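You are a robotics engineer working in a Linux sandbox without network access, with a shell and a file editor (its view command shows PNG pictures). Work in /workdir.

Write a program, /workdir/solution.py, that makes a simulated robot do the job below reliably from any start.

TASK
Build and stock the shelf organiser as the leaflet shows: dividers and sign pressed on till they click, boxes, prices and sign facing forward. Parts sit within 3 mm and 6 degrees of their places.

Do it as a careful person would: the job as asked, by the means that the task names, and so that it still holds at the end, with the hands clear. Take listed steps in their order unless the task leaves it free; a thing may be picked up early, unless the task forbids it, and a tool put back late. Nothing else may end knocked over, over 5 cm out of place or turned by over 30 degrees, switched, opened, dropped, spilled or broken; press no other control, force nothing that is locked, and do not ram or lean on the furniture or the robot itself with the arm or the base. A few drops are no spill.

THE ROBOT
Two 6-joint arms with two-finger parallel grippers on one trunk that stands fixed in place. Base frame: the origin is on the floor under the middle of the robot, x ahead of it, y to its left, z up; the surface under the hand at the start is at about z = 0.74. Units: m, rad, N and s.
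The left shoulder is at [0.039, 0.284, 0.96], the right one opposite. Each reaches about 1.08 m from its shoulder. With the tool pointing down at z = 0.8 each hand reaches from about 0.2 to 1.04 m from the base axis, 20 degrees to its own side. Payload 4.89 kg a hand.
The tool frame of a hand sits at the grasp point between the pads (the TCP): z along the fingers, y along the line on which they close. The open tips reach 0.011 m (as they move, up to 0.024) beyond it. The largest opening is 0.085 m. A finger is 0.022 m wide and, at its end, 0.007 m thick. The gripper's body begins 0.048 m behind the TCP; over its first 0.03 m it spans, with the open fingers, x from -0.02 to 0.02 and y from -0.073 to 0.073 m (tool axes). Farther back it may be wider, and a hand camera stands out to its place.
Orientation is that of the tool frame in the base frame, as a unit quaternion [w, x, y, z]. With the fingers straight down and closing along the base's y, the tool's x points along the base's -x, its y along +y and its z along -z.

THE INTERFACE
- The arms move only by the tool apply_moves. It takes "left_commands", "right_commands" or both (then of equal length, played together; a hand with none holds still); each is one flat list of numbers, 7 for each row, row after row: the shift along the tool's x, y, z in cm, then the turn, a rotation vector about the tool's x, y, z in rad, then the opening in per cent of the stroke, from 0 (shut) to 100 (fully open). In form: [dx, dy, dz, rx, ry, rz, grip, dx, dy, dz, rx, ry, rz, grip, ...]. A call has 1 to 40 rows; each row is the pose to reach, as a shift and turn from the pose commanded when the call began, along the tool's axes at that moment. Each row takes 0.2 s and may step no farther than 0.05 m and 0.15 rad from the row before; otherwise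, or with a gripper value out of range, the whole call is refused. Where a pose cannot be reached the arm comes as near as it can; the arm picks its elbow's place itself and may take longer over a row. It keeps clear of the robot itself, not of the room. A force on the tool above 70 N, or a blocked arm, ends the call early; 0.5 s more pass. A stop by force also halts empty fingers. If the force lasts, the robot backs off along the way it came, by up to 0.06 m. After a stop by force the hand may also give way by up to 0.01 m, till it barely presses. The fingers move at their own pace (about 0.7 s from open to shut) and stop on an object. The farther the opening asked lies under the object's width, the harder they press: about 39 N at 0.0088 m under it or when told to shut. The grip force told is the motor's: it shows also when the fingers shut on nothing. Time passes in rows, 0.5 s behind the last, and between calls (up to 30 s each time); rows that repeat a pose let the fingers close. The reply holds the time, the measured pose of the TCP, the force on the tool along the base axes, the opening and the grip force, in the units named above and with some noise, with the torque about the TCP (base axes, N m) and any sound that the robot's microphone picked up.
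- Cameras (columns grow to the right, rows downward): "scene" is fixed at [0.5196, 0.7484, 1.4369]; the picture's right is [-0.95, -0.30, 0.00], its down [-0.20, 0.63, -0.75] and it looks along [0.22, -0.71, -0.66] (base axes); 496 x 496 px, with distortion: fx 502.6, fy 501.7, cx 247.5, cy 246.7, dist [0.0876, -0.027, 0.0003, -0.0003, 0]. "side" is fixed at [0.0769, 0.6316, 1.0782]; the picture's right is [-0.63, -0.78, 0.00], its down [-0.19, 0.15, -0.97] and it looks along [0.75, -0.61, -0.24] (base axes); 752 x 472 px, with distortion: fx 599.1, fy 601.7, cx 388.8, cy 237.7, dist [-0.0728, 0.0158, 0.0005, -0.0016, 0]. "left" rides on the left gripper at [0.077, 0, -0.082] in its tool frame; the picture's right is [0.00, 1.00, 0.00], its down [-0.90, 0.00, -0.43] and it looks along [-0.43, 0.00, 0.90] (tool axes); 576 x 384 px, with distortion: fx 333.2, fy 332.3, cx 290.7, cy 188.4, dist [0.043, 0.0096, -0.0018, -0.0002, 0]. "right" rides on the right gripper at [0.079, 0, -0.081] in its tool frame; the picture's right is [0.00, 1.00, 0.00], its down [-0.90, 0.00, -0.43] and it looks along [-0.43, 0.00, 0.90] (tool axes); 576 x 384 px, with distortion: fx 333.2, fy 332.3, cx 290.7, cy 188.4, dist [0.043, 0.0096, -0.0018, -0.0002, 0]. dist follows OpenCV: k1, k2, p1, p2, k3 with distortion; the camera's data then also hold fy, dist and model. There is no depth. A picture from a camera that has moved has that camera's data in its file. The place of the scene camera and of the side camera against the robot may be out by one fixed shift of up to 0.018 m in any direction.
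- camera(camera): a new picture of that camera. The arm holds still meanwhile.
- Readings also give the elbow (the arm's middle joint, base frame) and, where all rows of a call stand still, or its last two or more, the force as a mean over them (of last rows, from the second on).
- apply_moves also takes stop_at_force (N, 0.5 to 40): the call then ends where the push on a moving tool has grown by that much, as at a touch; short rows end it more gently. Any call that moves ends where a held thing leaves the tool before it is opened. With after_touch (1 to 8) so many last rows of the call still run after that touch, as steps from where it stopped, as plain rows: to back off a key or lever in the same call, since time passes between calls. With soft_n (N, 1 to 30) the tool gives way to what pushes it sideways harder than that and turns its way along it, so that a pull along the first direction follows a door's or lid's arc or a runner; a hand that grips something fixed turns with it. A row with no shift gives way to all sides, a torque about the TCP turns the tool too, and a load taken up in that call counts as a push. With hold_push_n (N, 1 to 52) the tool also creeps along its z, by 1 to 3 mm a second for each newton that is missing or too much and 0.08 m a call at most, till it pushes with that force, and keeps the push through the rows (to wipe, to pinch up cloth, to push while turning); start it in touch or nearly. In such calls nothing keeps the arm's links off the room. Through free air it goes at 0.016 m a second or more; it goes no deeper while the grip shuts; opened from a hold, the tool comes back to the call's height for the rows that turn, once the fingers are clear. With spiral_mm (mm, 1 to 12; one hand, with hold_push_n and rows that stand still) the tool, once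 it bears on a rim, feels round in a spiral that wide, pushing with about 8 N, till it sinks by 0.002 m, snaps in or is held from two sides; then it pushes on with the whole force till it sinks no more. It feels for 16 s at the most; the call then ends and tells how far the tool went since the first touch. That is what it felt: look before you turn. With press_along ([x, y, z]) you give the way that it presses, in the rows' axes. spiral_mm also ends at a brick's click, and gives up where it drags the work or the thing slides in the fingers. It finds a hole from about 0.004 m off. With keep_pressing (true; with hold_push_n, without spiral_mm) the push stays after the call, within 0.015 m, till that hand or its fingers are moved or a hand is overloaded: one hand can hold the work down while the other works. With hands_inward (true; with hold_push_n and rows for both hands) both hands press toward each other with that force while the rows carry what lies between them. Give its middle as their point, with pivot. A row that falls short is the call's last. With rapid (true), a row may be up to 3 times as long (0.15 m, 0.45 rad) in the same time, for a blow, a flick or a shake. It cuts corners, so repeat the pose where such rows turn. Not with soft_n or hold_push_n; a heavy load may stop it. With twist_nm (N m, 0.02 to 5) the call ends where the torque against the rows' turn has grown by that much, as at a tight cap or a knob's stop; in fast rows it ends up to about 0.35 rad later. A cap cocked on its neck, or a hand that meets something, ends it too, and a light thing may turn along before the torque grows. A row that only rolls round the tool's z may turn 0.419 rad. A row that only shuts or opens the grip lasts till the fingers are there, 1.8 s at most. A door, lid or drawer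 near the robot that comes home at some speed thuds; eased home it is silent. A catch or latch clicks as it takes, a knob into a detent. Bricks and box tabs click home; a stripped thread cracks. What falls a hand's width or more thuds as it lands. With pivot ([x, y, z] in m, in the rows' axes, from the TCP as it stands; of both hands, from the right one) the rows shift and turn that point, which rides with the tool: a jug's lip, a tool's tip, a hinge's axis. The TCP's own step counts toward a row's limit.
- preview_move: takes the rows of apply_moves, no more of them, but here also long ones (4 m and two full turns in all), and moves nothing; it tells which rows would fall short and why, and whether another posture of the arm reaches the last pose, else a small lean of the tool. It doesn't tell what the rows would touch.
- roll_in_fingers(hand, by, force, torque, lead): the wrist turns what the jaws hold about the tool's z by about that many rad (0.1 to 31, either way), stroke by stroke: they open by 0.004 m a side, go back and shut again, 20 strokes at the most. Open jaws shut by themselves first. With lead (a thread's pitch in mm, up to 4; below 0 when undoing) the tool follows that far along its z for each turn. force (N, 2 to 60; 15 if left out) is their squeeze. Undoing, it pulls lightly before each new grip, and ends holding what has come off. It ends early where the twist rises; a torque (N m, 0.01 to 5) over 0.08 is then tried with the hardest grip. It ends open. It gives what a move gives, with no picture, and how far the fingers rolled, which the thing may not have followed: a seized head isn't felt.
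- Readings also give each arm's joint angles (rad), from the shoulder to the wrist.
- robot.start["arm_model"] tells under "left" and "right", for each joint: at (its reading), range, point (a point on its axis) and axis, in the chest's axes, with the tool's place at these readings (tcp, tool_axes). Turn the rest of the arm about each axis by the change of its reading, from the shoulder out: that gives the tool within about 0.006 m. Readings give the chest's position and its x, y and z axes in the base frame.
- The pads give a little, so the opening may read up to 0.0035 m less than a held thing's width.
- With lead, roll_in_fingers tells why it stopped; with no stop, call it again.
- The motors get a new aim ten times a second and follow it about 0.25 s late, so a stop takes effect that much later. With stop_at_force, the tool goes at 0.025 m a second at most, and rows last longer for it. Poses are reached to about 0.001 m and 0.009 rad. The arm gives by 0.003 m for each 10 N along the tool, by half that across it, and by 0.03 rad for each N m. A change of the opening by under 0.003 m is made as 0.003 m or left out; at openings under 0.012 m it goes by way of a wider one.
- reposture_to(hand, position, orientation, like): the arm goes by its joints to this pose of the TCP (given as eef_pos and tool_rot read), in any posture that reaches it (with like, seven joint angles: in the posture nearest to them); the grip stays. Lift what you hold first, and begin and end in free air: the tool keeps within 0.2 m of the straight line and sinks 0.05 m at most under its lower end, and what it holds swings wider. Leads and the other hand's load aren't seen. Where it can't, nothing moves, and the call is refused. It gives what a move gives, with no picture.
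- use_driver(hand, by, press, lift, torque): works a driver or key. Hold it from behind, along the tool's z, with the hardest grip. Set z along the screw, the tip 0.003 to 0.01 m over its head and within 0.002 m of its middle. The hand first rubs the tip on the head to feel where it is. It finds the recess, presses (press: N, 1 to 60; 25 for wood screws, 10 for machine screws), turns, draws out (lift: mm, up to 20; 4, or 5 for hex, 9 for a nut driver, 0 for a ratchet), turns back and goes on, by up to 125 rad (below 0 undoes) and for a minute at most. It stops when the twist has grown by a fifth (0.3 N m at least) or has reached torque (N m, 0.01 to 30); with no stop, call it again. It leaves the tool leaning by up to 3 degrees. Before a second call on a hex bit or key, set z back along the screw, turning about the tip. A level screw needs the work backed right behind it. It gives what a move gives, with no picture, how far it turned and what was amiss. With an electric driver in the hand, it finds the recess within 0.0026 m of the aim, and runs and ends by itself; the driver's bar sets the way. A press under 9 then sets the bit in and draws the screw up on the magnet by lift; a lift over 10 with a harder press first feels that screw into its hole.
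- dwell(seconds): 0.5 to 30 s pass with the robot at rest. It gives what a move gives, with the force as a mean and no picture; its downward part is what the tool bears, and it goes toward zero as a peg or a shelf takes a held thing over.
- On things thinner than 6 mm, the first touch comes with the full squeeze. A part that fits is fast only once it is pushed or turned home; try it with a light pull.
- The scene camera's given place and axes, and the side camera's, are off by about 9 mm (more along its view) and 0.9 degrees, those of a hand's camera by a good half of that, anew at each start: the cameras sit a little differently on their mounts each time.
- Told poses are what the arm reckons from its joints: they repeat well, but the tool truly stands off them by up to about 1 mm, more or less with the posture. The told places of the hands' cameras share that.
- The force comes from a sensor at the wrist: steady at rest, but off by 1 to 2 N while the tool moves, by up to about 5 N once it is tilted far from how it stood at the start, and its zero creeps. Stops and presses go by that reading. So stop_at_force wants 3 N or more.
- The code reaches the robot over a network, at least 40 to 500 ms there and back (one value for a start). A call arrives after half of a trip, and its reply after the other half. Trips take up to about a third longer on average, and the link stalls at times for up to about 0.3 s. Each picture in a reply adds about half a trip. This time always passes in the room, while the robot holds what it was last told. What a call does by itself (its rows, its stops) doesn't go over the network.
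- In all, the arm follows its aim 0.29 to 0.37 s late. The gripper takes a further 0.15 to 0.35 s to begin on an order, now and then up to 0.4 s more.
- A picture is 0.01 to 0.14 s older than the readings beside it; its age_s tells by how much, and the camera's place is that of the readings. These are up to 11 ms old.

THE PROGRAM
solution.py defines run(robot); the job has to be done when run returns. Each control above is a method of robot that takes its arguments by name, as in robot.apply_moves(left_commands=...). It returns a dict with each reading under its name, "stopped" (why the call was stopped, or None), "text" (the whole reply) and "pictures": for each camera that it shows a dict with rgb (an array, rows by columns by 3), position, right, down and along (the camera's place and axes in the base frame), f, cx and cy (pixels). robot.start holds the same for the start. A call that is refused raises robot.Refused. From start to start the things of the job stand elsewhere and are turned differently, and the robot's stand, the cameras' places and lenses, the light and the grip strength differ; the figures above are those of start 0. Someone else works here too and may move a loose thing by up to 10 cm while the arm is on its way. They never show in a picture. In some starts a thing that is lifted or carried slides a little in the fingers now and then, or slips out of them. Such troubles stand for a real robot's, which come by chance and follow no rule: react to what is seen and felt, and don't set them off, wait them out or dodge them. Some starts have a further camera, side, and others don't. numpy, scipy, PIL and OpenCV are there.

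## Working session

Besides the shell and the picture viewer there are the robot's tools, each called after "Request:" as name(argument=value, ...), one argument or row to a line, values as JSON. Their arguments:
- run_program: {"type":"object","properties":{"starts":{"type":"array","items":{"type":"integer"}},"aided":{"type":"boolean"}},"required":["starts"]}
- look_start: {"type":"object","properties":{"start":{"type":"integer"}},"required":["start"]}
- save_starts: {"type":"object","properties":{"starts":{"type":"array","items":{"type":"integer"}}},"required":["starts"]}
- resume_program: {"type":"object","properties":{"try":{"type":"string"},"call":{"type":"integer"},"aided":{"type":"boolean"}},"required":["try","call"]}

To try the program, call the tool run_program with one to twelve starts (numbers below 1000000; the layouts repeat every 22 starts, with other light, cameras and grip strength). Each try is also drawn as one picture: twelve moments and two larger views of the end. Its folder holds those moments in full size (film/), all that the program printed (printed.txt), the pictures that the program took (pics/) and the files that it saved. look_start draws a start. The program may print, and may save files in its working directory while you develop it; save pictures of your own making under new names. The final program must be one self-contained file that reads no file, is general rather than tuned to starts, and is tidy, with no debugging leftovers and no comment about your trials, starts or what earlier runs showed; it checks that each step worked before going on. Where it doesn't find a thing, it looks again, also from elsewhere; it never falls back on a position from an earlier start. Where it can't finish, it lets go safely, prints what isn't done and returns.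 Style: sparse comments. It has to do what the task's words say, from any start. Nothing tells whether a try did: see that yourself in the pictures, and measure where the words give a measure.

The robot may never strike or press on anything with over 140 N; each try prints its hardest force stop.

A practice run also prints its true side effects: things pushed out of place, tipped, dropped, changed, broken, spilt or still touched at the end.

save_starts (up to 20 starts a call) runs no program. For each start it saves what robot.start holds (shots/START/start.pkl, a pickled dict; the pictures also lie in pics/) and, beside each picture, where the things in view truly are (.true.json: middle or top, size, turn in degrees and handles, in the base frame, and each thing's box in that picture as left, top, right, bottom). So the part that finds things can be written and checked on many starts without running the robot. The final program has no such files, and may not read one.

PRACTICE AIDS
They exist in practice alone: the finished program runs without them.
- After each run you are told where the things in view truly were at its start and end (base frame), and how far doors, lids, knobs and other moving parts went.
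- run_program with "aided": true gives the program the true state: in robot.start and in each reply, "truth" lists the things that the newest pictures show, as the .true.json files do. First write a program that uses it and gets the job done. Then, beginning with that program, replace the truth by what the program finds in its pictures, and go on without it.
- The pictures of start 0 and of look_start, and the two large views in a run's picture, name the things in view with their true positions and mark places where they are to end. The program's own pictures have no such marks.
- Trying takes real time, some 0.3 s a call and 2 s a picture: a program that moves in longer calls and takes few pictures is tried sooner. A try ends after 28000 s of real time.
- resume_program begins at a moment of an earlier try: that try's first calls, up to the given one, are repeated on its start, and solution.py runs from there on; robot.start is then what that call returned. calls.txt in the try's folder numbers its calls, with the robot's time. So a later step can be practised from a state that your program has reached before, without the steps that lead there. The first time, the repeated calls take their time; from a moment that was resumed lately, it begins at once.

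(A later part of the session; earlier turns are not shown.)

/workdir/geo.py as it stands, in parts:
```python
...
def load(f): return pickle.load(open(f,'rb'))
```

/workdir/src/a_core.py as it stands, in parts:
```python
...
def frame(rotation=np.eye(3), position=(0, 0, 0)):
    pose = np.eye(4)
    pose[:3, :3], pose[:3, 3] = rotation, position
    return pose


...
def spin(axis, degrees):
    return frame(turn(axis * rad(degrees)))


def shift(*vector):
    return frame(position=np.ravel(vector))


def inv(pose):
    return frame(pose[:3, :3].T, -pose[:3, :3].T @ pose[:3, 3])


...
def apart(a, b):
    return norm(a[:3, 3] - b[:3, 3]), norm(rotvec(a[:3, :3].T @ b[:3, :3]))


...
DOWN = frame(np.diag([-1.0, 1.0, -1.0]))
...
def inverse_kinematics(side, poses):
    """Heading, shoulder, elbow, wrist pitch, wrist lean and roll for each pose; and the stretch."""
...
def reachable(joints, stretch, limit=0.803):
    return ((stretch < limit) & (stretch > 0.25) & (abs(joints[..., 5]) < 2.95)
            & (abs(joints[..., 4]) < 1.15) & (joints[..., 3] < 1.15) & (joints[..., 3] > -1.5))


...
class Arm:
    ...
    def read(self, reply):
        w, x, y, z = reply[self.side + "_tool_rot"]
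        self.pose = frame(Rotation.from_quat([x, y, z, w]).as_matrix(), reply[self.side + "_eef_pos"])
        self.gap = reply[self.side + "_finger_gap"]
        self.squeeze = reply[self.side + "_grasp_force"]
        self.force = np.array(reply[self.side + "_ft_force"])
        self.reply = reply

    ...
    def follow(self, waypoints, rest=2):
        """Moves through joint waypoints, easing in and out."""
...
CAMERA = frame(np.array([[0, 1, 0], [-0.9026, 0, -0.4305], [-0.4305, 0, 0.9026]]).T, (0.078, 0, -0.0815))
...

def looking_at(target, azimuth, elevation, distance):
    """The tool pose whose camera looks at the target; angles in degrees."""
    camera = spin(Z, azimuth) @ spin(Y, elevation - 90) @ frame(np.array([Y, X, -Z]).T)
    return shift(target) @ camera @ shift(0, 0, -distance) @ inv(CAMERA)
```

```bash
cd /workdir; cat meas.py; cat geo.py; cat mont.py; cat crop.py; cat m1.py | head -80
```

```text
import numpy as np, cv2, pickle
from scipy.spatial.transform import Rotation as Rot
from scipy.optimize import least_squares
def rv(w): return Rot.from_rotvec(w).as_matrix()
class V:
    def __init__(s,f):
        p=pickle.load(open(f,'rb')); s.p=p; s.name=f
        s.rgb=p['rgb']; s.img=cv2.GaussianBlur(p['rgb'].astype(np.float32),(0,0),0.6)
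        u,_,vt=np.linalg.svd(np.array([p['right'],p['down'],p['along']])); s.R0=u@vt; s.p0=np.array(p['position'])
    def pose(s,c): return rv(c[3:])@s.R0, s.p0+s.R0.T@c[:3]
    def proj(s,X,c):
        R,o=s.pose(c); Y=(X-o)@R.T; x=Y[:,0]/Y[:,2]; y=Y[:,1]/Y[:,2]
        k1,k2,p1,p2,k3=s.p['dist']; r=x*x+y*y; g=1+k1*r+k2*r*r
        return np.c_[(x*g+2*p1*x*y+p2*(r+2*x*x))*s.p['f']+s.p['cx'],(y*g+p1*(r+2*y*y)+2*p2*x*y)*s.p['fy']+s.p['cy']]
def box_edges(B):
    E=[]
    for lo,hi in B:
        for a in range(3):
            b,c=[k for k in range(3) if k!=a]
            for u in (lo,hi):
                for v in (lo,hi):
                    p=np.zeros(3);p[b]=u[b];p[c]=v[c];q=p.copy();p[a]=lo[a];q[a]=hi[a];E.append([p,q])
    return np.array(E)
def inside(B,P): return ((P[:,None]>B[None,:,0])&(P[:,None]<B[None,:,1])).all(2).any(1)
def hidden(B,P,o,eps=2e-4):
    d=o-P; d[np.abs(d)<1e-9]=1e-9
    t0=(B[None,:,0]+eps-P[:,None])/d[:,None]; t1=(B[None,:,1]-eps-P[:,None])/d[:,None]
    a=np.minimum(t0,t1).max(2); b=np.maximum(t0,t1).min(2)
    return ((a<b)&(b>0)&(a<1)).any(1)
class Obj:
    def __init__(s,fn,par,free,pose,posefn,step=0.003,concave=False):
        s.fn=fn;s.par=dict(par);s.free=free;s.pose=np.array(pose,float);s.posefn=posefn;s.step=step;s.concave=concave;s.sample()
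    def geom(s,par):
        B,X,auto=s.fn(par); B=np.array(B,float).reshape(-1,2,3)/1000; X=np.array(X,float).reshape(-1,2,3)/1000
        return B,(np.concatenate([box_edges(B[:auto]),X]) if auto else X),auto*12
    def sample(s):
        B,E,na=s.geom(s.par); I=[];F=[]
        for i,(p,q) in enumerate(E):
            L=np.linalg.norm(q-p); n=max(1,int(L/s.step)); f=(np.arange(n)+.5)/n
            if i<na:
                P=p+f[:,None]*(q-p); a=np.argmax(abs(q-p)); b,c=[np.eye(3)[k]*3e-4 for k in range(3) if k!=a]
                cnt=sum(inside(B,P+u*b+v*c).astype(int) for u in(1,-1) for v in(1,-1))
                f=f[(cnt==1)|((cnt==3)&s.concave)]
            I+=[i]*len(f);F+=list(f)
        s.I=np.array(I);s.F=np.array(F)
    def pts(s,par,pose):
        B,E,_=s.geom(par); P=E[s.I,0]+s.F[:,None]*(E[s.I,1]-E[s.I,0]); D=E[s.I,1]-E[s.I,0]; D/=np.linalg.norm(D,axis=1)[:,None]
        R,t=s.posefn(pose,par); return P,D,B,R,t
def flat(pose,par): return rv([0,0,pose[2]]),np.array([pose[0],pose[1],0.74])
def fingers(uv): return (uv[:,1]>236)&((uv[:,0]<205)|(uv[:,0]>440))
def search(v,uv,n,W):
    t=np.c_[-n[:,1],n[:,0]]; s=np.arange(-W-1,W+1.01,0.5); a=np.arange(-2,3)*1.0
    Q=uv[:,None,None]+s[None,:,None,None]*n[:,None,None]+a[None,None,:,None]*t[:,None,None]
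    Q=Q.reshape(len(uv),-1,2).astype(np.float32)
    pr=cv2.remap(v.img,Q[...,0],Q[...,1],cv2.INTER_LINEAR,borderMode=cv2.BORDER_REPLICATE).reshape(len(uv),len(s),len(a),3).mean(2)
    g=np.linalg.norm(pr[:,2:]-pr[:,:-2],axis=2); s=s[1:-1]
    pk=(g[:,1:-1]>=g[:,:-2])&(g[:,1:-1]>g[:,2:])
    sc=np.where(pk,np.sqrt(g[:,1:-1])*np.exp(-.5*(s[1:-1]/(0.7*W))**2),0); k=sc.argmax(1)+1; r=np.arange(len(uv))
    l,m,h=g[r,k-1],g[r,k],g[r,k+1]; off=s[k]+0.25*(l-h)/np.minimum(l-2*m+h,-1e-6)
    return off,np.where(sc.max(1)>0,m,0)
def bundle(pairs,cam,Ws=(10,8,6,4,3,2.5,2),camfree=True,nuis=True,thr=5,shape=True):
    objs=list({id(o):o for v,o in pairs}.values()); views=list({id(v):v for v,o in pairs}.values())
    for v in views:
        if not hasattr(v,'nu'): v.nu=np.zeros(6)
    groups=list({id(o.par):o for o in objs}.values())
    for W in Ws:
        M=[]
        for v,o in pairs:
            P,D,B,R,t=o.pts(o.par,o.pose); c=cam+v.nu; eye=v.pose(c)[1]
            X=P@R.T+t; uv=v.proj(X,c); d=v.proj(X+1e-4*D@R.T,c)-uv; L=np.linalg.norm(d,axis=1); n=np.c_[-d[:,1],d[:,0]]/L[:,None]
            ok=~hidden(B,P,R.T@(eye-t))&(uv>6).all(1)&(uv<[570,378]).all(1)&~fingers(uv)&(L>0.04)
            i=np.nonzero(ok)[0]
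            if len(i)==0: continue
            off,g=search(v,uv[i],n[i],W); k=g>thr
            M.append((v,o,i[k],n[i][k],(uv[i]+off[:,None]*n[i])[k],np.minimum(g[k]/15,1)))
        sh=shape and W<=6
        def unpack(x):
            c=x[:6] if camfree else cam; k=6; po={};pa={};nu={}
            for o in objs: po[id(o)]=x[k:k+len(o.pose)];k+=len(o.pose)
            for o in groups:
                p=dict(o.par)
                for f in o.free:
                    if sh: p[f]=x[k]*1000
                    k+=1
                pa[id(o.par)]=p
            for v in views: nu[id(v)]=x[k:k+6]*(nuis);k+=6
            return c,po,pa,nu
        x0=np.concatenate([cam]+[o.pose for o in objs]+[[o.par[f]/1000 for f in o.free] for o in groups]+[v.nu for v in views])
        def res(x):
            c,po,pa,nu=unpack(x); out=[]; C={}
            for o in objs:
                P,D,B,R,t=o.pts(pa[id(o.par)],po[id(o)]); C[id(o)]=P@R.T+t
            for v,o,i,n,m,w in M: out.append(((v.proj(C[id(o)][i],c+nu[id(v)])-m)*n).sum(1)*w)
            return np.concatenate(out)
        nv=len(views)*6
        pw=np.r_[np.full(len(x0)-nv,20.),np.tile([1/1e-4]*3+[1/3e-4]*3,len(views))]; xp=np.r_[x0[:-nv],np.zeros(nv)]
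        x=x0.copy(); r0=res(x); J=np.array([(res(x+1e-6*e)-r0)/1e-6 for e in np.eye(len(x))]).T
        for it in range(8):
            r=r0+J@(x-x0); w=1/(1+(r/(0.15*W))**2)
            x=x-np.linalg.solve((J.T*w)@J+np.diag(pw**2),(J.T*w)@r+pw**2*(x-xp))
        c,po,pa,nu=unpack(x); cam=c.copy()
        for o in objs: o.pose=po[id(o)].copy()
        for o in groups: o.par.update(pa[id(o.par)])
        for v in views: v.nu=nu[id(v)].copy()
        r=res(x)
        for o in objs: o.sample()
    print('n',len(r),'med',np.median(abs(r)).round(3),'cam',(cam[:3]*1000).round(2),np.degrees(cam[3:]).round(2),'nu rms',(np.std([v.nu for v in views],0)*1000).round(2))
    for o in objs: print('  pose',o.pose[:2].round(4),np.degrees(o.pose[2]).round(2),o.pose[3:].round(4))
    for o in groups: print('  ',{k:round(float(x),2) for k,x in o.par.items()})
    return cam
def draw(v,objs,cam,sc=3,crop=None):
    im=cv2.resize(v.rgb[...,::-1],None,fx=sc,fy=sc,interpolation=cv2.INTER_CUBIC); c=cam+getattr(v,'nu',0); U=[]
    for o in objs:
        st=o.step;o.step=0.0015;o.sample();P,D,B,R,t=o.pts(o.par,o.pose);o.step=st;o.sample()
        uv=v.proj(P@R.T+t,c)[~hidden(B,P,R.T@(v.pose(c)[1]-t))]; U.append(uv)
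        for p in uv: cv2.circle(im,tuple(np.round((p+.5)*sc-.5).astype(int)),1,(0,255,0),-1)
    if crop:
        m=np.concatenate(U).mean(0)*sc; x=int(np.clip(m[0]-crop[0]/2,0,im.shape[1]-crop[0])); y=int(np.clip(m[1]-crop[1]/2,0,im.shape[0]-crop[1])); im=im[y:y+crop[1],x:x+crop[0]]
    return im
def rect(x,y,a,b,z): 
    c=[[x-a,y-b,z],[x+a,y-b,z],[x+a,y+b,z],[x-a,y+b,z]]; return [[c[i],c[(i+1)%4]] for i in range(4)]
import numpy as np, cv2, pickle
def K(p): return np.array([[p['f'],0,p['cx']],[0,p['fy'],p['cy']],[0,0,1]])
def CR(p): return np.array([p['right'],p['down'],p['along']])
def ray(p,uv):
    n=cv2.undistortPoints(np.array(uv,float).reshape(-1,1,2),K(p),np.array(p['dist'],float)).reshape(-1,2)
    d=np.c_[n,np.ones(len(n))]@CR(p); return d/np.linalg.norm(d,axis=1)[:,None]
def onz(p,uv,z):
    d=ray(p,uv); o=np.array(p['position']); return o+d*((z-o[2])/d[:,2])[:,None]
def proj(p,X):
    Xc=(np.array(X,float).reshape(-1,3)-p['position'])@CR(p).T
    return cv2.projectPoints(Xc,np.zeros(3),np.zeros(3),K(p),np.array(p['dist'],float))[0].reshape(-1,2)
def tri(obs):
    A=np.zeros((3,3));b=np.zeros(3)
    for p,uv in obs:
        d=ray(p,uv)[0];M=np.eye(3)-np.outer(d,d);A+=M;b+=M@p['position']
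    return np.linalg.solve(A,b)
def load(f): return pickle.load(open(f,'rb'))
import cv2, numpy as np, sys
def mont(ims, cols, out, scale=1.0):
    ims=[cv2.resize(i,None,fx=scale,fy=scale,interpolation=cv2.INTER_CUBIC if scale>1 else cv2.INTER_AREA) if scale!=1 else i for i in ims]
    h=max(i.shape[0] for i in ims); w=max(i.shape[1] for i in ims)
    rows=(len(ims)+cols-1)//cols
    M=np.zeros((rows*h,cols*w,3),np.uint8)
    for k,i in enumerate(ims):
        r,c=divmod(k,cols); M[r*h:r*h+i.shape[0],c*w:c*w+i.shape[1]]=i
    cv2.imwrite(out,M)
if __name__=='__main__':
    out=sys.argv[1]; cols=int(sys.argv[2]); sc=float(sys.argv[3])
    ims=[]
    for f in sys.argv[4:]:
        i=cv2.imread(f); 
        cv2.putText(i,f[-28:],(2,12),0,0.4,(0,255,255),1); ims.append(i)
    mont(ims,cols,out,sc)
import sys,cv2,glob
from mont import mont
out=sys.argv[1];cols=int(sys.argv[2]);sc=float(sys.argv[3]);x0,y0,x1,y1=map(int,sys.argv[4].split(','))
ims=[]
for f in sys.argv[5:]:
    i=cv2.resize(cv2.imread(f)[y0:y1,x0:x1],None,fx=sc,fy=sc,interpolation=cv2.INTER_CUBIC)
    cv2.putText(i,f.split('/')[-1],(2,12),0,0.5,(0,255,255),1); ims.append(i)
mont(ims,cols,out)
from meas import *
from mont import mont
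import glob
def base(p):
    B=[[[-p['L'],-p['W'],0],[p['L'],p['W'],p['H']]]]; X=rect(0,0,p['L'],p['W'],p['H'])
    for k in(-1,0,1): X+=rect(k*p['pitch'],p['sy'],p['sl'],p['sw'],p['H'])
    for k in(-1.5,-.5,.5,1.5):
        for y in(p['y1'],p['y2']):
            X+=rect(k*p['pitch2'],y,p['a'],p['b'],p['T'])
    for k in(-1,1): X+=rect(k*p['x3'],p['y3'],p['b'],p['a'],p['T'])
    return B,X,0
def div(p):
    L,T,H=p['L'],p['T'],p['H']; B=[[[-L+p['P'],-p['R'],0],[L-p['P'],p['R'],p['RH']]],[[-L+p['P']-1,-p['w'],5],[L-p['P']+1,p['w'],p['WH']]]]
    for s in(-1,1):
        for a,b,t in((L-p['f1'],L,T),(L-p['P'],L-p['P']+p['f2'],T),(L-p['P']+1,L-1,p['web'])):
            B.append([[min(s*a,s*b),-t,0],[max(s*a,s*b),t,H]])
    return B,[],len(B)
def lying(pose,par): 
    R=rv([0,0,pose[2]])@rv([np.pi/2,0,0]); return R,np.array([pose[0],pose[1],0.74+par['T']/1000])-R@[0,0,0.025]
if __name__=='__main__':
    R='runs/004_start1/'
    bp=dict(L=145,W=90,H=10,pitch=85.5,sy=-85,sl=24.3,sw=3.6,pitch2=85,y1=-50,y2=14,a=2,b=5.5,T=19,x3=70,y3=72)
    ob=Obj(base,bp,list(bp)[2:],[0.761,0.112,np.radians(-14)],flat,step=0.004)
    vb=[V(f) for f in sorted(glob.glob(R+'b?.pkl'))]
    cam=bundle([(v,ob) for v in vb],np.array([-.007,.006,.012,0,0,0]),Ws=(25,20,15,10,8,6,6,6,4,3,2.5,2))
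    dp=dict(L=67,T=10.5,H=50,P=14.5,R=10.5,RH=14,w=1.5,WH=46,f1=3.5,f2=3.5,web=5.3)
    o1=Obj(div,dp,list(dp),[0.862,0.294,np.radians(159)],flat); o2=Obj(div,dp,list(dp),[0.926,0.541,np.radians(138.4)],lying); o2.par=o1.par
    v1=[V(f) for f in sorted(glob.glob(R+'ds?.pkl'))]; v2=[V(f) for f in sorted(glob.glob(R+'dl?.pkl'))]
    prs=[(v,o1) for v in v1]+[(v,o2) for v in v2]
    bundle(prs,cam,Ws=(20,15,10,8,6,6,4),camfree=False)
    cam=bundle(prs+[(v,ob) for v in vb],cam,Ws=(6,4,3,2.5,2,2))
    mont([draw(vb[3],[ob],cam,1.6,(900,600)),draw(vb[4],[ob],cam,1.6,(900,600)),draw(v1[3],[o1],cam,3,(900,600)),draw(v2[1],[o2],cam,2.8,(900,600))],2,'tmp/a.png')
    pickle.dump(cam,open('tmp/cam_l1.pkl','wb'))
```

View /workdir/start0/pics/000_scene.png

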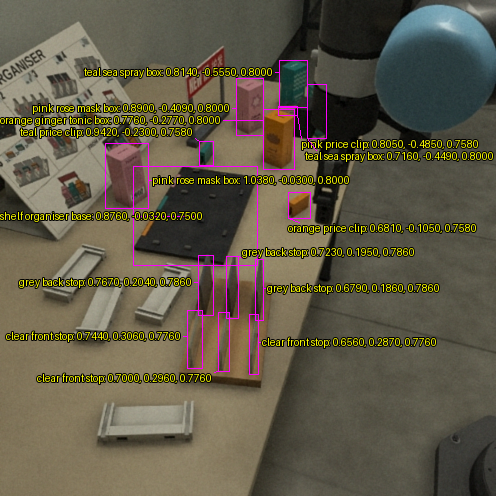

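```bash
cd /workdir; ls shots/1/pics; cat shots/1/pics/000_scene.true.json | head -c 2500; echo; cat solution.py; cat lib0.py; python3 mont.py tmp/a.png 4 0.9 $(for s in 0 1 2 3 4 5 6 7 8 9 10 11; do echo shots/$s/pics/000_scene.png; done)
```

```text
000_left.json
000_left.png
000_left.true.json
000_right.json
000_right.png
000_right.true.json
000_scene.json
000_scene.png
000_scene.true.json
000_side.json
000_side.png
000_side.true.json
{"time_s": 0.0, "things": [{"name": "shelf organiser base", "centre": [0.762, 0.111, 0.75], "size": [0.29, 0.18, 0.02], "yaw": -14.0, "tilt": 0, "foot_top_z": [0.74, 0.76], "box": [156, 195, 277, 254]}, {"name": "clear front stop", "centre": [0.661, 0.452, 0.776], "size": [0.074, 0.005, 0.064], "yaw": -99.0, "tilt": 0, "foot_top_z": [0.744, 0.808], "box": [289, 303, 297, 349]}, {"name": "clear front stop", "centre": [0.706, 0.445, 0.776], "size": [0.074, 0.005, 0.064], "yaw": -99.0, "tilt": 0, "foot_top_z": [0.744, 0.808], "box": [267, 305, 273, 349]}, {"name": "clear front stop", "centre": [0.75, 0.438, 0.776], "size": [0.074, 0.005, 0.064], "yaw": -99.0, "tilt": 0, "foot_top_z": [0.744, 0.808], "box": [245, 304, 249, 349]}, {"name": "grey back stop", "centre": [0.647, 0.349, 0.786], "size": [0.074, 0.005, 0.085], "yaw": -99.0, "tilt": 3, "foot_top_z": [0.744, 0.829], "box": [284, 257, 290, 303]}, {"name": "grey back stop", "centre": [0.692, 0.342, 0.786], "size": [0.074, 0.005, 0.085], "yaw": -99.0, "tilt": 3, "foot_top_z": [0.744, 0.829], "box": [263, 257, 268, 304]}, {"name": "grey back stop", "centre": [0.736, 0.335, 0.786], "size": [0.074, 0.005, 0.085], "yaw": -99.0, "tilt": 3, "foot_top_z": [0.744, 0.829], "box": [242, 258, 247, 305]}, {"name": "pink rose mask box", "centre": [0.972, 0.005, 0.8], "size": [0.054, 0.044, 0.12], "yaw":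 104.0, "tilt": 0, "foot_top_z": [0.74, 0.86], "box": [113, 162, 145, 215]}, {"name": "pink rose mask box", "centre": [0.894, -0.466, 0.8], "size": [0.054, 0.044, 0.12], "yaw": -106.0, "tilt": 0, "foot_top_z": [0.74, 0.86], "box": [139, 63, 163, 109]}, {"name": "pink price clip", "centre": [0.664, -0.383, 0.758], "size": [0.052, 0.014, 0.036], "yaw": 39.0, "tilt": 0, "foot_top_z": [0.74, 0.776], "box": [220, 97, 235, 115]}, {"name": "teal sea spray box", "centre": [1.061, -0.167, 0.8], "size": [0.054, 0.044, 0.12], "yaw": -52.0, "tilt": 0, "foot_top_z": [0.74, 0.86], "box": [75, 124, 113, 175]}, {"name": "teal sea spray box", "centre": [0.786, -0.407, 0.8], "size": [0.054, 0.044, 0.12], "yaw": 10.0, "tilt": 0, "foot_top_z": [0.74, 0.86], "box": [175, 70, 200, 116]}, {"name": "teal price clip", "centre": [0.732, -0.182, 0.758], "size": [0.052, 0.014, 0.036], "yaw": 170.0, "tilt": 0, "foot_top_z": [0.74, 0.776], "box": [206, 140, 225, 154]}, {"name": "orange ginger tonic box", "centre": [0.735, -0.256, 0.8], "size": [0.054, 0.044, 0.12], "yaw": -97.0, "tilt": 0, "foot_top_z": [0.74, 0.86], "box": [201, 96, 219, 142]}, {"na
import numpy as np, cv2, pickle, time
from scipy.spatial.transform import Rotation as Rot
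def qR(q): return Rot.from_quat([q[1],q[2],q[3],q[0]]).as_matrix()
def Rq(R):
    q=Rot.from_matrix(R).as_quat(); return [q[3],q[0],q[1],q[2]]
DOWN=np.diag([-1.,1,-1])
def Rz(a): return Rot.from_euler('z',a,degrees=True).as_matrix()
def Ry(a): return Rot.from_euler('y',a,degrees=True).as_matrix()
def Rx(a): return Rot.from_euler('x',a,degrees=True).as_matrix()
class Bot:
    def __init__(s,robot):
        s.r=robot; s.last=robot.start; s.grip={'left':100,'right':100}; s.n=0
    def pose(s,h): return np.array(s.last[h+'_eef_pos']),qR(s.last[h+'_tool_rot'])
    def move(s,h,p=None,R=None,grip=None,step=0.04,astep=0.13,**kw):
        while True:
            p0,R0=s.pose(h)
            p1=p0 if p is None else np.array(p,float); R1=R0 if R is None else R
            if grip is not None: s.grip[h]=grip
            d=R0.T@(p1-p0); w=Rot.from_matrix(R0.T@R1).as_rotvec()
            n=max(1,int(np.ceil(max(np.linalg.norm(d)/step,np.linalg.norm(w)/astep))))
            rows=[]
            for i in range(1,min(n,40)+1):
                rows+=list(d*100*i/n)+list(w*i/n)+[s.grip[h]]
            s.last=s.r.apply_moves(**{h+'_commands':[float(x) for x in rows]},**kw)
            if s.last['stopped']: print('stopped',s.last['stopped'])
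            if n<=40 or s.last['stopped']: return s.last
    def snap(s,c,name):
        r=s.r.camera(camera=c); p=r['pictures'][c]
        p=dict(p); p['reading']={k:v for k,v in s.last.items() if k not in('pictures',)}
        pickle.dump(p,open(name+'.pkl','wb')); cv2.imwrite(name+'.png',p['rgb'][...,::-1]); return r
    def cam_to(s,h,eye,target,up=(1,0,0)):
        along=np.array(target,float)-eye; along/=np.linalg.norm(along)
        right=np.cross(np.array(up,float),along); right/=np.linalg.norm(right); down=np.cross(along,right)
        C=np.array([right,down,along]).T
        T=np.array([[0,1,0],[-.9026,0,-.4305],[-.4305,0,.9026]]).T
        R=C@T.T; p=np.array(eye)-R@np.array([0.078,0,-0.0815])
        return s.move(h,p,R)
def run(robot):
    b=Bot(robot)
    f=lambda r:print(r['left_eef_pos'],r['left_ft_force'],r['left_ft_torque'],r['left_finger_gap'],r['left_grasp_force'])
    b.move('right',[0.5,-0.45,1.1])
    R=Rz(86)@DOWN
    b.move('left',[0.7838,0.0059,1.0],R,25)
    f(b.move('left',[0.7838,0.0059,0.779],R,25,step=0.02)); f(b.move('left',[0.7838,0.0059,0.779],R,25))
    f(b.move('left',grip=0));f(b.move('left',grip=0))
    for x in (0.75,0.72,0.68): f(b.move('left',[x,0.012,0.779],R,0,step=0.008))
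    for k in range(1,7): f(b.move('left',[0.68-0.008*k,0.012+0.02*k,0.779],Rz(86-6*k)@DOWN,0,step=0.006))
    b.move('left',grip=25);b.move('left',grip=25); b.move('left',[0.63,0.13,1.0])
import numpy as np, cv2, pickle, time
from scipy.spatial.transform import Rotation as Rot
def qR(q): return Rot.from_quat([q[1],q[2],q[3],q[0]]).as_matrix()
def Rq(R):
    q=Rot.from_matrix(R).as_quat(); return [q[3],q[0],q[1],q[2]]
DOWN=np.diag([-1.,1,-1])
def Rz(a): return Rot.from_euler('z',a,degrees=True).as_matrix()
def Ry(a): return Rot.from_euler('y',a,degrees=True).as_matrix()
def Rx(a): return Rot.from_euler('x',a,degrees=True).as_matrix()
class Bot:
    def __init__(s,robot):
        s.r=robot; s.last=robot.start; s.grip={'left':100,'right':100}; s.n=0
    def pose(s,h): return np.array(s.last[h+'_eef_pos']),qR(s.last[h+'_tool_rot'])
    def move(s,h,p=None,R=None,grip=None,step=0.04,astep=0.13,**kw):
        while True:
            p0,R0=s.pose(h)
            p1=p0 if p is None else np.array(p,float); R1=R0 if R is None else R
            if grip is not None: s.grip[h]=grip
            d=R0.T@(p1-p0); w=Rot.from_matrix(R0.T@R1).as_rotvec()
            n=max(1,int(np.ceil(max(np.linalg.norm(d)/step,np.linalg.norm(w)/astep))))
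            rows=[]
            for i in range(1,min(n,40)+1):
                rows+=list(d*100*i/n)+list(w*i/n)+[s.grip[h]]
            s.last=s.r.apply_moves(**{h+'_commands':[float(x) for x in rows]},**kw)
            if s.last['stopped']: print('stopped',s.last['stopped'])
            if n<=40 or s.last['stopped']: return s.last
    def snap(s,c,name):
        r=s.r.camera(camera=c); p=r['pictures'][c]
        p=dict(p); p['reading']={k:v for k,v in s.last.items() if k not in('pictures',)}
        pickle.dump(p,open(name+'.pkl','wb')); cv2.imwrite(name+'.png',p['rgb'][...,::-1]); return r
    def cam_to(s,h,eye,target,up=(1,0,0)):
        along=np.array(target,float)-eye; along/=np.linalg.norm(along)
        right=np.cross(np.array(up,float),along); right/=np.linalg.norm(right); down=np.cross(along,right)
        C=np.array([right,down,along]).T
        T=np.array([[0,1,0],[-.9026,0,-.4305],[-.4305,0,.9026]]).T
        R=C@T.T; p=np.array(eye)-R@np.array([0.078,0,-0.0815])
        return s.move(h,p,R)
```

View /workdir/tmp/a.png

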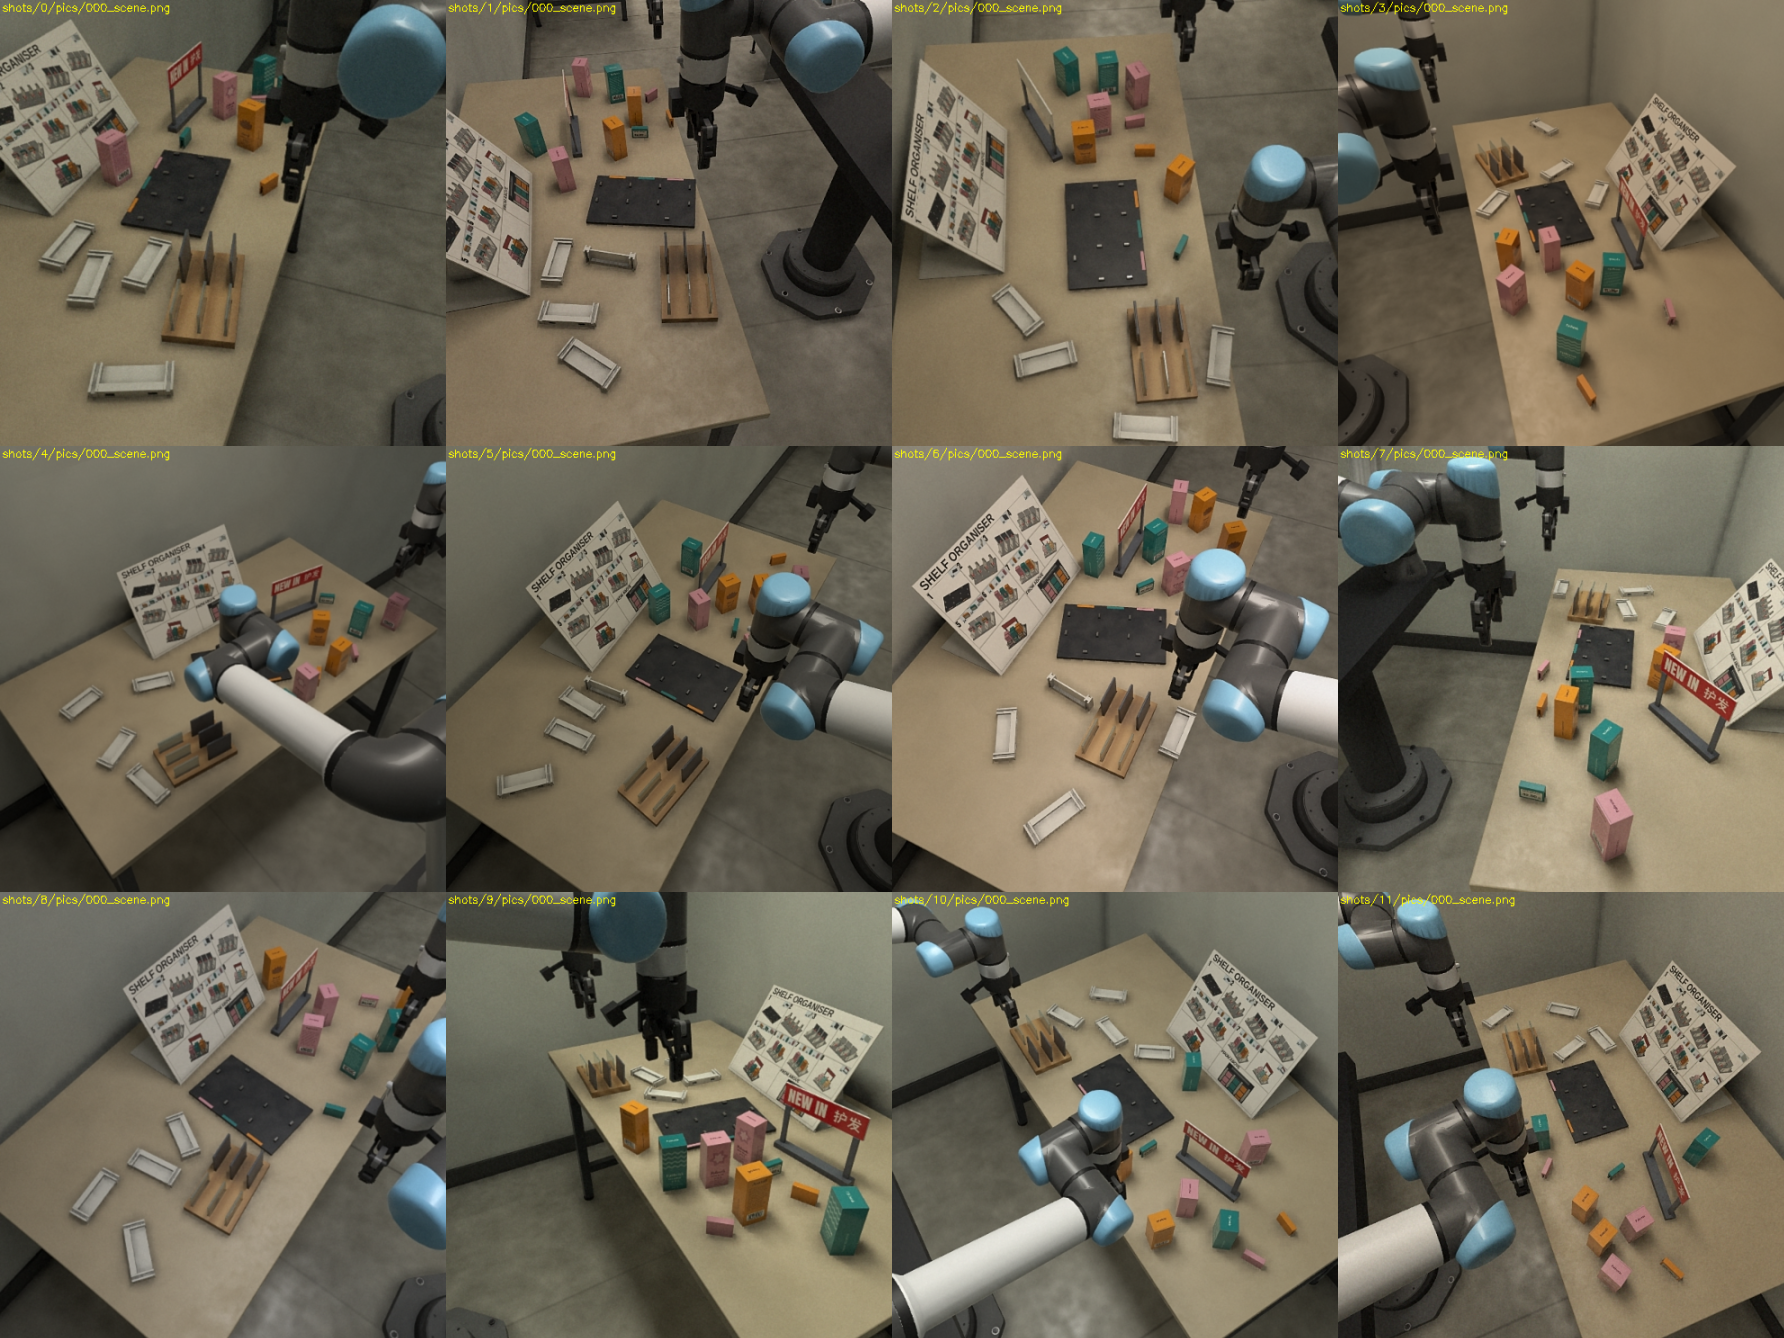

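```bash
cd /workdir; cat > lay.py <<'E'
import json,glob,numpy as np
def truth(s):
    T={}
    for f in glob.glob(f'shots/{s}/pics/*.true.json'):
        for t in json.load(open(f))['things']: T[(t['name'],tuple(t['centre']))]=t
    return list(T.values())
if __name__=='__main__':
    for s in range(22):
        T=truth(s); b=[t for t in T if 'base' in t['name']][0]
        print(s,'base',b['centre'][:2],b['yaw'],'n',len(T),'far',[(t['name'][:1]+t['name'].split()[-1][0],*np.round(t['centre'][:2],2).tolist()) for t in T if min(np.hypot(t['centre'][0]-.06,t['centre'][1]-k*.42) for k in(1,-1))>0.92])
E
python3 lay.py; ls runs/005_start1 | head -80 | tr '\n' ' '
```

```text
0 base [0.876, -0.032] 95.0 n 16 far [('pb', 1.04, -0.03)]
1 base [0.762, 0.111] -14.0 n 16 far [('pb', 0.97, 0.0), ('tb', 1.06, -0.17)]
2 base [0.845, 0.07] -90.0 n 16 far []
3 base [0.845, 0.1] -90.0 n 16 far [('pc', 1.02, -0.34)]
4 base [0.897, 0.041] -115.0 n 16 far []
5 base [0.821, 0.114] 179.0 n 16 far [('tb', 1.02, -0.28), ('tb', 1.0, -0.05)]
6 base [0.878, 0.047] 21.0 n 16 far [('tb', 1.03, -0.15)]
7 base [0.809, 0.084] -94.0 n 16 far [('pb', 1.0, 0.06), ('ob', 0.97, -0.04)]
8 base [0.88, 0.01] 174.0 n 16 far [('ob', 1.08, -0.42)]
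9 base [0.878, -0.111] -9.0 n 16 far []
10 base [0.826, 0.091] -89.0 n 16 far [('pb', 1.02, -0.27), ('tb', 1.03, 0.03)]
11 base [0.862, 0.117] -91.0 n 16 far [('tb', 1.08, -0.19)]
12 base [0.827, -0.02] -101.0 n 16 far [('pb', 1.0, -0.06)]
13 base [0.888, -0.047] 97.0 n 16 far []
14 base [0.912, 0.011] 176.0 n 16 far [('sb', 0.91, 0.01), ('pb', 0.94, -0.17)]
15 base [0.859, 0.094] -98.0 n 16 far [('tb', 1.01, 0.05)]
16 base [0.84, 0.095] 90.0 n 16 far [('pb', 1.08, -0.18)]
17 base [0.875, 0.107] -15.0 n 16 far [('tb', 1.02, -0.15)]
18 base [0.848, 0.052] -91.0 n 16 far [('ob', 1.0, -0.05)]
19 base [0.851, -0.049] -91.0 n 16 far [('ob', 1.06, -0.36)]
20 base [0.866, 0.087] 167.0 n 16 far [('ob', 1.02, -0.2)]
21 base [0.87, -0.009] -91.0 n 16 far [('tb', 1.06, -0.28), ('ob', 1.06, -0.13)]
b0.pkl b0.png b1.pkl b1.png b2.pkl b2.png c0.pkl c0.png c1.pkl c1.png c2.pkl c2.png c3.pkl c3.png c4.pkl c4.png c5.pkl c5.png c6.pkl c6.png c7.pkl c7.png calls.txt film film.png k0.pkl k0.png k1.pkl k1.png k2.pkl k2.png k3.pkl k3.png ov.pkl ov.png pics printed.txt s0.pkl s0.png s1.pkl s1.png s2.pkl s2.png s3.pkl s3.png s4.pkl s4.png s5.pkl s5.png solution.py x0.pkl x0.png x1.pkl x1.png x2.pkl x2.png x3.pkl x3.png y0.pkl y0.png y1.pkl y1.png y2.pkl y2.png y3.pkl y3.png 
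```

```bash
cd /workdir; df -h . | tail -1
python3 - <<'E'
s=open('src/a_core.py').read()
i=s.index('def looking_at')
s=s[:i]+'''def looking_at(target, azimuth, elevation, distance, roll=0):
    """The tool pose whose camera looks at the target; angles in degrees."""
    camera = spin(Z, azimuth) @ spin(Y, elevation - 90) @ frame(np.array([Y, X, -Z]).T) @ spin(Z, roll)
    return shift(target) @ camera @ shift(0, 0, -distance) @ inv(CAMERA)
'''
open('src/a_core.py','w').write(s)
E
cat > tmp/survey.py <<'E'

import pickle
def run(robot):
    arms={s:Arm(robot,s) for s in('left','right')}
    base=np.array([t['centre'] for t in robot.start['truth'] if 'base' in t['name']][0]) if any('base' in t['name'] for t in robot.start['truth']) else np.array([.85,.03,.75])
    out=[]
    def go(a,pose,tag=None):
        j,st=inverse_kinematics(a.side,pose)
        if not reachable(j,st): print('unreach',a.side,tag,j.round(2),st); return
        s=a.follow([a.joints,j],rest=3)
        d,an=apart(a.pose,pose)
        if s or d>0.001: print(a.side,tag,s,round(d*1000,2),round(an,4))
        if tag:
            p=dict(robot.camera(camera=a.side)['pictures'][a.side]); p['png']=cv2.imencode('.png',p.pop('rgb'))[1]
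            out.append(dict(side=a.side,tag=tag,pic=p,tool=a.pose,gap=a.gap,aim=pose))
    for s,k in(('left',1),('right',-1)): go(arms[s],shift(.55,.6*k,1.1)@DOWN)
    for s,k in(('left',1),('right',-1)):
        a=arms[s]
        for x,y in((.62,.6),(.82,.6),(.82,.35),(.62,.35),(.62,.1),(.8,.1)): go(a,shift(x,y*k,1.08)@DOWN,'survey')
        h=np.degrees(np.arctan2(base[1]-.42*k,base[0]-.06))
        for az,el,ro in((-35,55,-70),(0,55,-100),(0,55,0),(0,55,100),(35,55,70)): go(a,looking_at(base,h+az,el,.42,ro),'cal')
        go(a,shift(.55,.6*k,1.1)@DOWN)
    pickle.dump(out,open('views.pkl','wb'))
E
cat src/a_core.py tmp/survey.py > solution.py
cat > tmp/t.py <<'E'
exec(open('src/a_core.py').read())
for base in([.85,.03,.75],[.91,.01,.75],[.76,.11,.75]):
  for side,k in(('left',1),('right',-1)):
    h=np.degrees(np.arctan2(base[1]-.42*k,base[0]-.06))
    for az,el,ro in((-35,55,-70),(0,55,-100),(0,55,0),(0,55,100),(35,55,70)):
        p=looking_at(base,h+az,el,.42,ro); j,st=inverse_kinematics(side,p); print(side,az,el,ro,p[:3,3].round(2),j.round(2),st.round(2),reachable(j,st))
E
python3 tmp/t.py
```

```text
/dev/vda        252G  1.7G   80G   3% /
left -35 55 -70 [0.8  0.19 1.01] [ 0.05  0.73  0.94  0.23 -0.56 -0.1 ] 0.73 True
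left 0 55 -100 [0.7  0.14 1.  ] [ 0.02  0.36  1.84 -0.43 -0.7   1.28] 0.5 True
left 0 55 0 [0.72 0.1  1.03] [-0.26  0.48  1.32 -0.16 -0.03 -0.19] 0.65 True
left 0 55 100 [0.67 0.08 1.  ] [-0.46  0.41  1.82 -0.69  0.44 -1.76] 0.5 True
left 35 55 70 [ 0.69 -0.03  1.01] [-0.62  0.73  1.    0.    0.6  -0.31] 0.72 True
right -35 55 -70 [0.68 0.08 1.01] [-0.68  0.81  0.86 -0.    0.6  -0.32] 0.74 True
right 0 55 -100 [ 0.67 -0.03  1.  ] [-0.52  0.47  1.73 -0.69  0.44 -1.76] 0.53 True
right 0 55 0 [ 0.72 -0.04  1.03] [-0.33  0.55  1.21 -0.16 -0.03 -0.19] 0.67 True
right 0 55 100 [ 0.71 -0.09  1.  ] [-0.06  0.41  1.75 -0.45 -0.69  1.31] 0.52 True
right 35 55 70 [ 0.81 -0.14  1.01] [-0.02  0.81  0.8   0.22 -0.57 -0.08] 0.75 True
left -35 55 -70 [0.86 0.17 1.01] [ 0.02  0.94  0.58  0.21 -0.57 -0.05] 0.78 True
left 0 55 -100 [0.76 0.12 1.  ] [-0.02  0.49  1.65 -0.46 -0.68  1.34] 0.56 True
left 0 55 0 [0.77 0.08 1.03] [-0.27  0.64  1.06 -0.16 -0.03 -0.18] 0.7 True
left 0 55 100 [0.73 0.06 1.  ] [-0.45  0.54  1.62 -0.69  0.44 -1.76] 0.56 True
left 35 55 70 [ 0.75 -0.05  1.01] [-0.6   0.93  0.65 -0.01  0.6  -0.33] 0.77 True
right -35 55 -70 [0.75 0.07 1.01] [-0.62  0.96  0.59 -0.01  0.6  -0.33] 0.78 True
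right 0 55 -100 [ 0.73 -0.04  1.  ] [-0.47  0.55  1.6  -0.69  0.44 -1.76] 0.57 True
right 0 55 0 [ 0.78 -0.06  1.03] [-0.29  0.66  1.02 -0.16 -0.03 -0.17] 0.71 True
right 0 55 100 [ 0.76 -0.1   1.  ] [-0.04  0.51  1.62 -0.47 -0.68  1.35] 0.56 True
right 35 55 70 [ 0.86 -0.16  1.01] [ 0.    0.97  0.51  0.2  -0.57 -0.05] 0.79 True
left -35 55 -70 [0.7  0.27 1.01] [ 0.18  0.46  1.38  0.28 -0.54 -0.19] 0.63 True
left 0 55 -100 [0.61 0.22 1.  ] [ 0.18  0.1   2.15 -0.33 -0.74  1.14] 0.39 True
left 0 55 0 [0.62 0.17 1.03] [-0.18  0.21  1.69 -0.16 -0.04 -0.23] 0.54 True
left 0 55 100 [0.58 0.15 1.  ] [-0.42  0.19  2.14 -0.69  0.44 -1.76] 0.39 True
left 35 55 70 [0.6  0.04 1.01] [-0.61  0.46  1.43  0.02  0.6  -0.28] 0.62 True
right -35 55 -70 [0.59 0.14 1.01] [-0.81  0.73  1.01  0.    0.6  -0.31] 0.71 True
right 0 55 -100 [0.59 0.03 1.  ] [-0.65  0.41  1.83 -0.69  0.44 -1.76] 0.5 True
right 0 55 0 [0.64 0.02 1.03] [-0.45  0.47  1.33 -0.16 -0.03 -0.19] 0.64 True
right 0 55 100 [ 0.63 -0.03  1.  ] [-0.17  0.35  1.85 -0.43 -0.7   1.28] 0.49 True
right 35 55 70 [ 0.74 -0.06  1.01] [-0.14  0.72  0.96  0.23 -0.56 -0.1 ] 0.73 True
```

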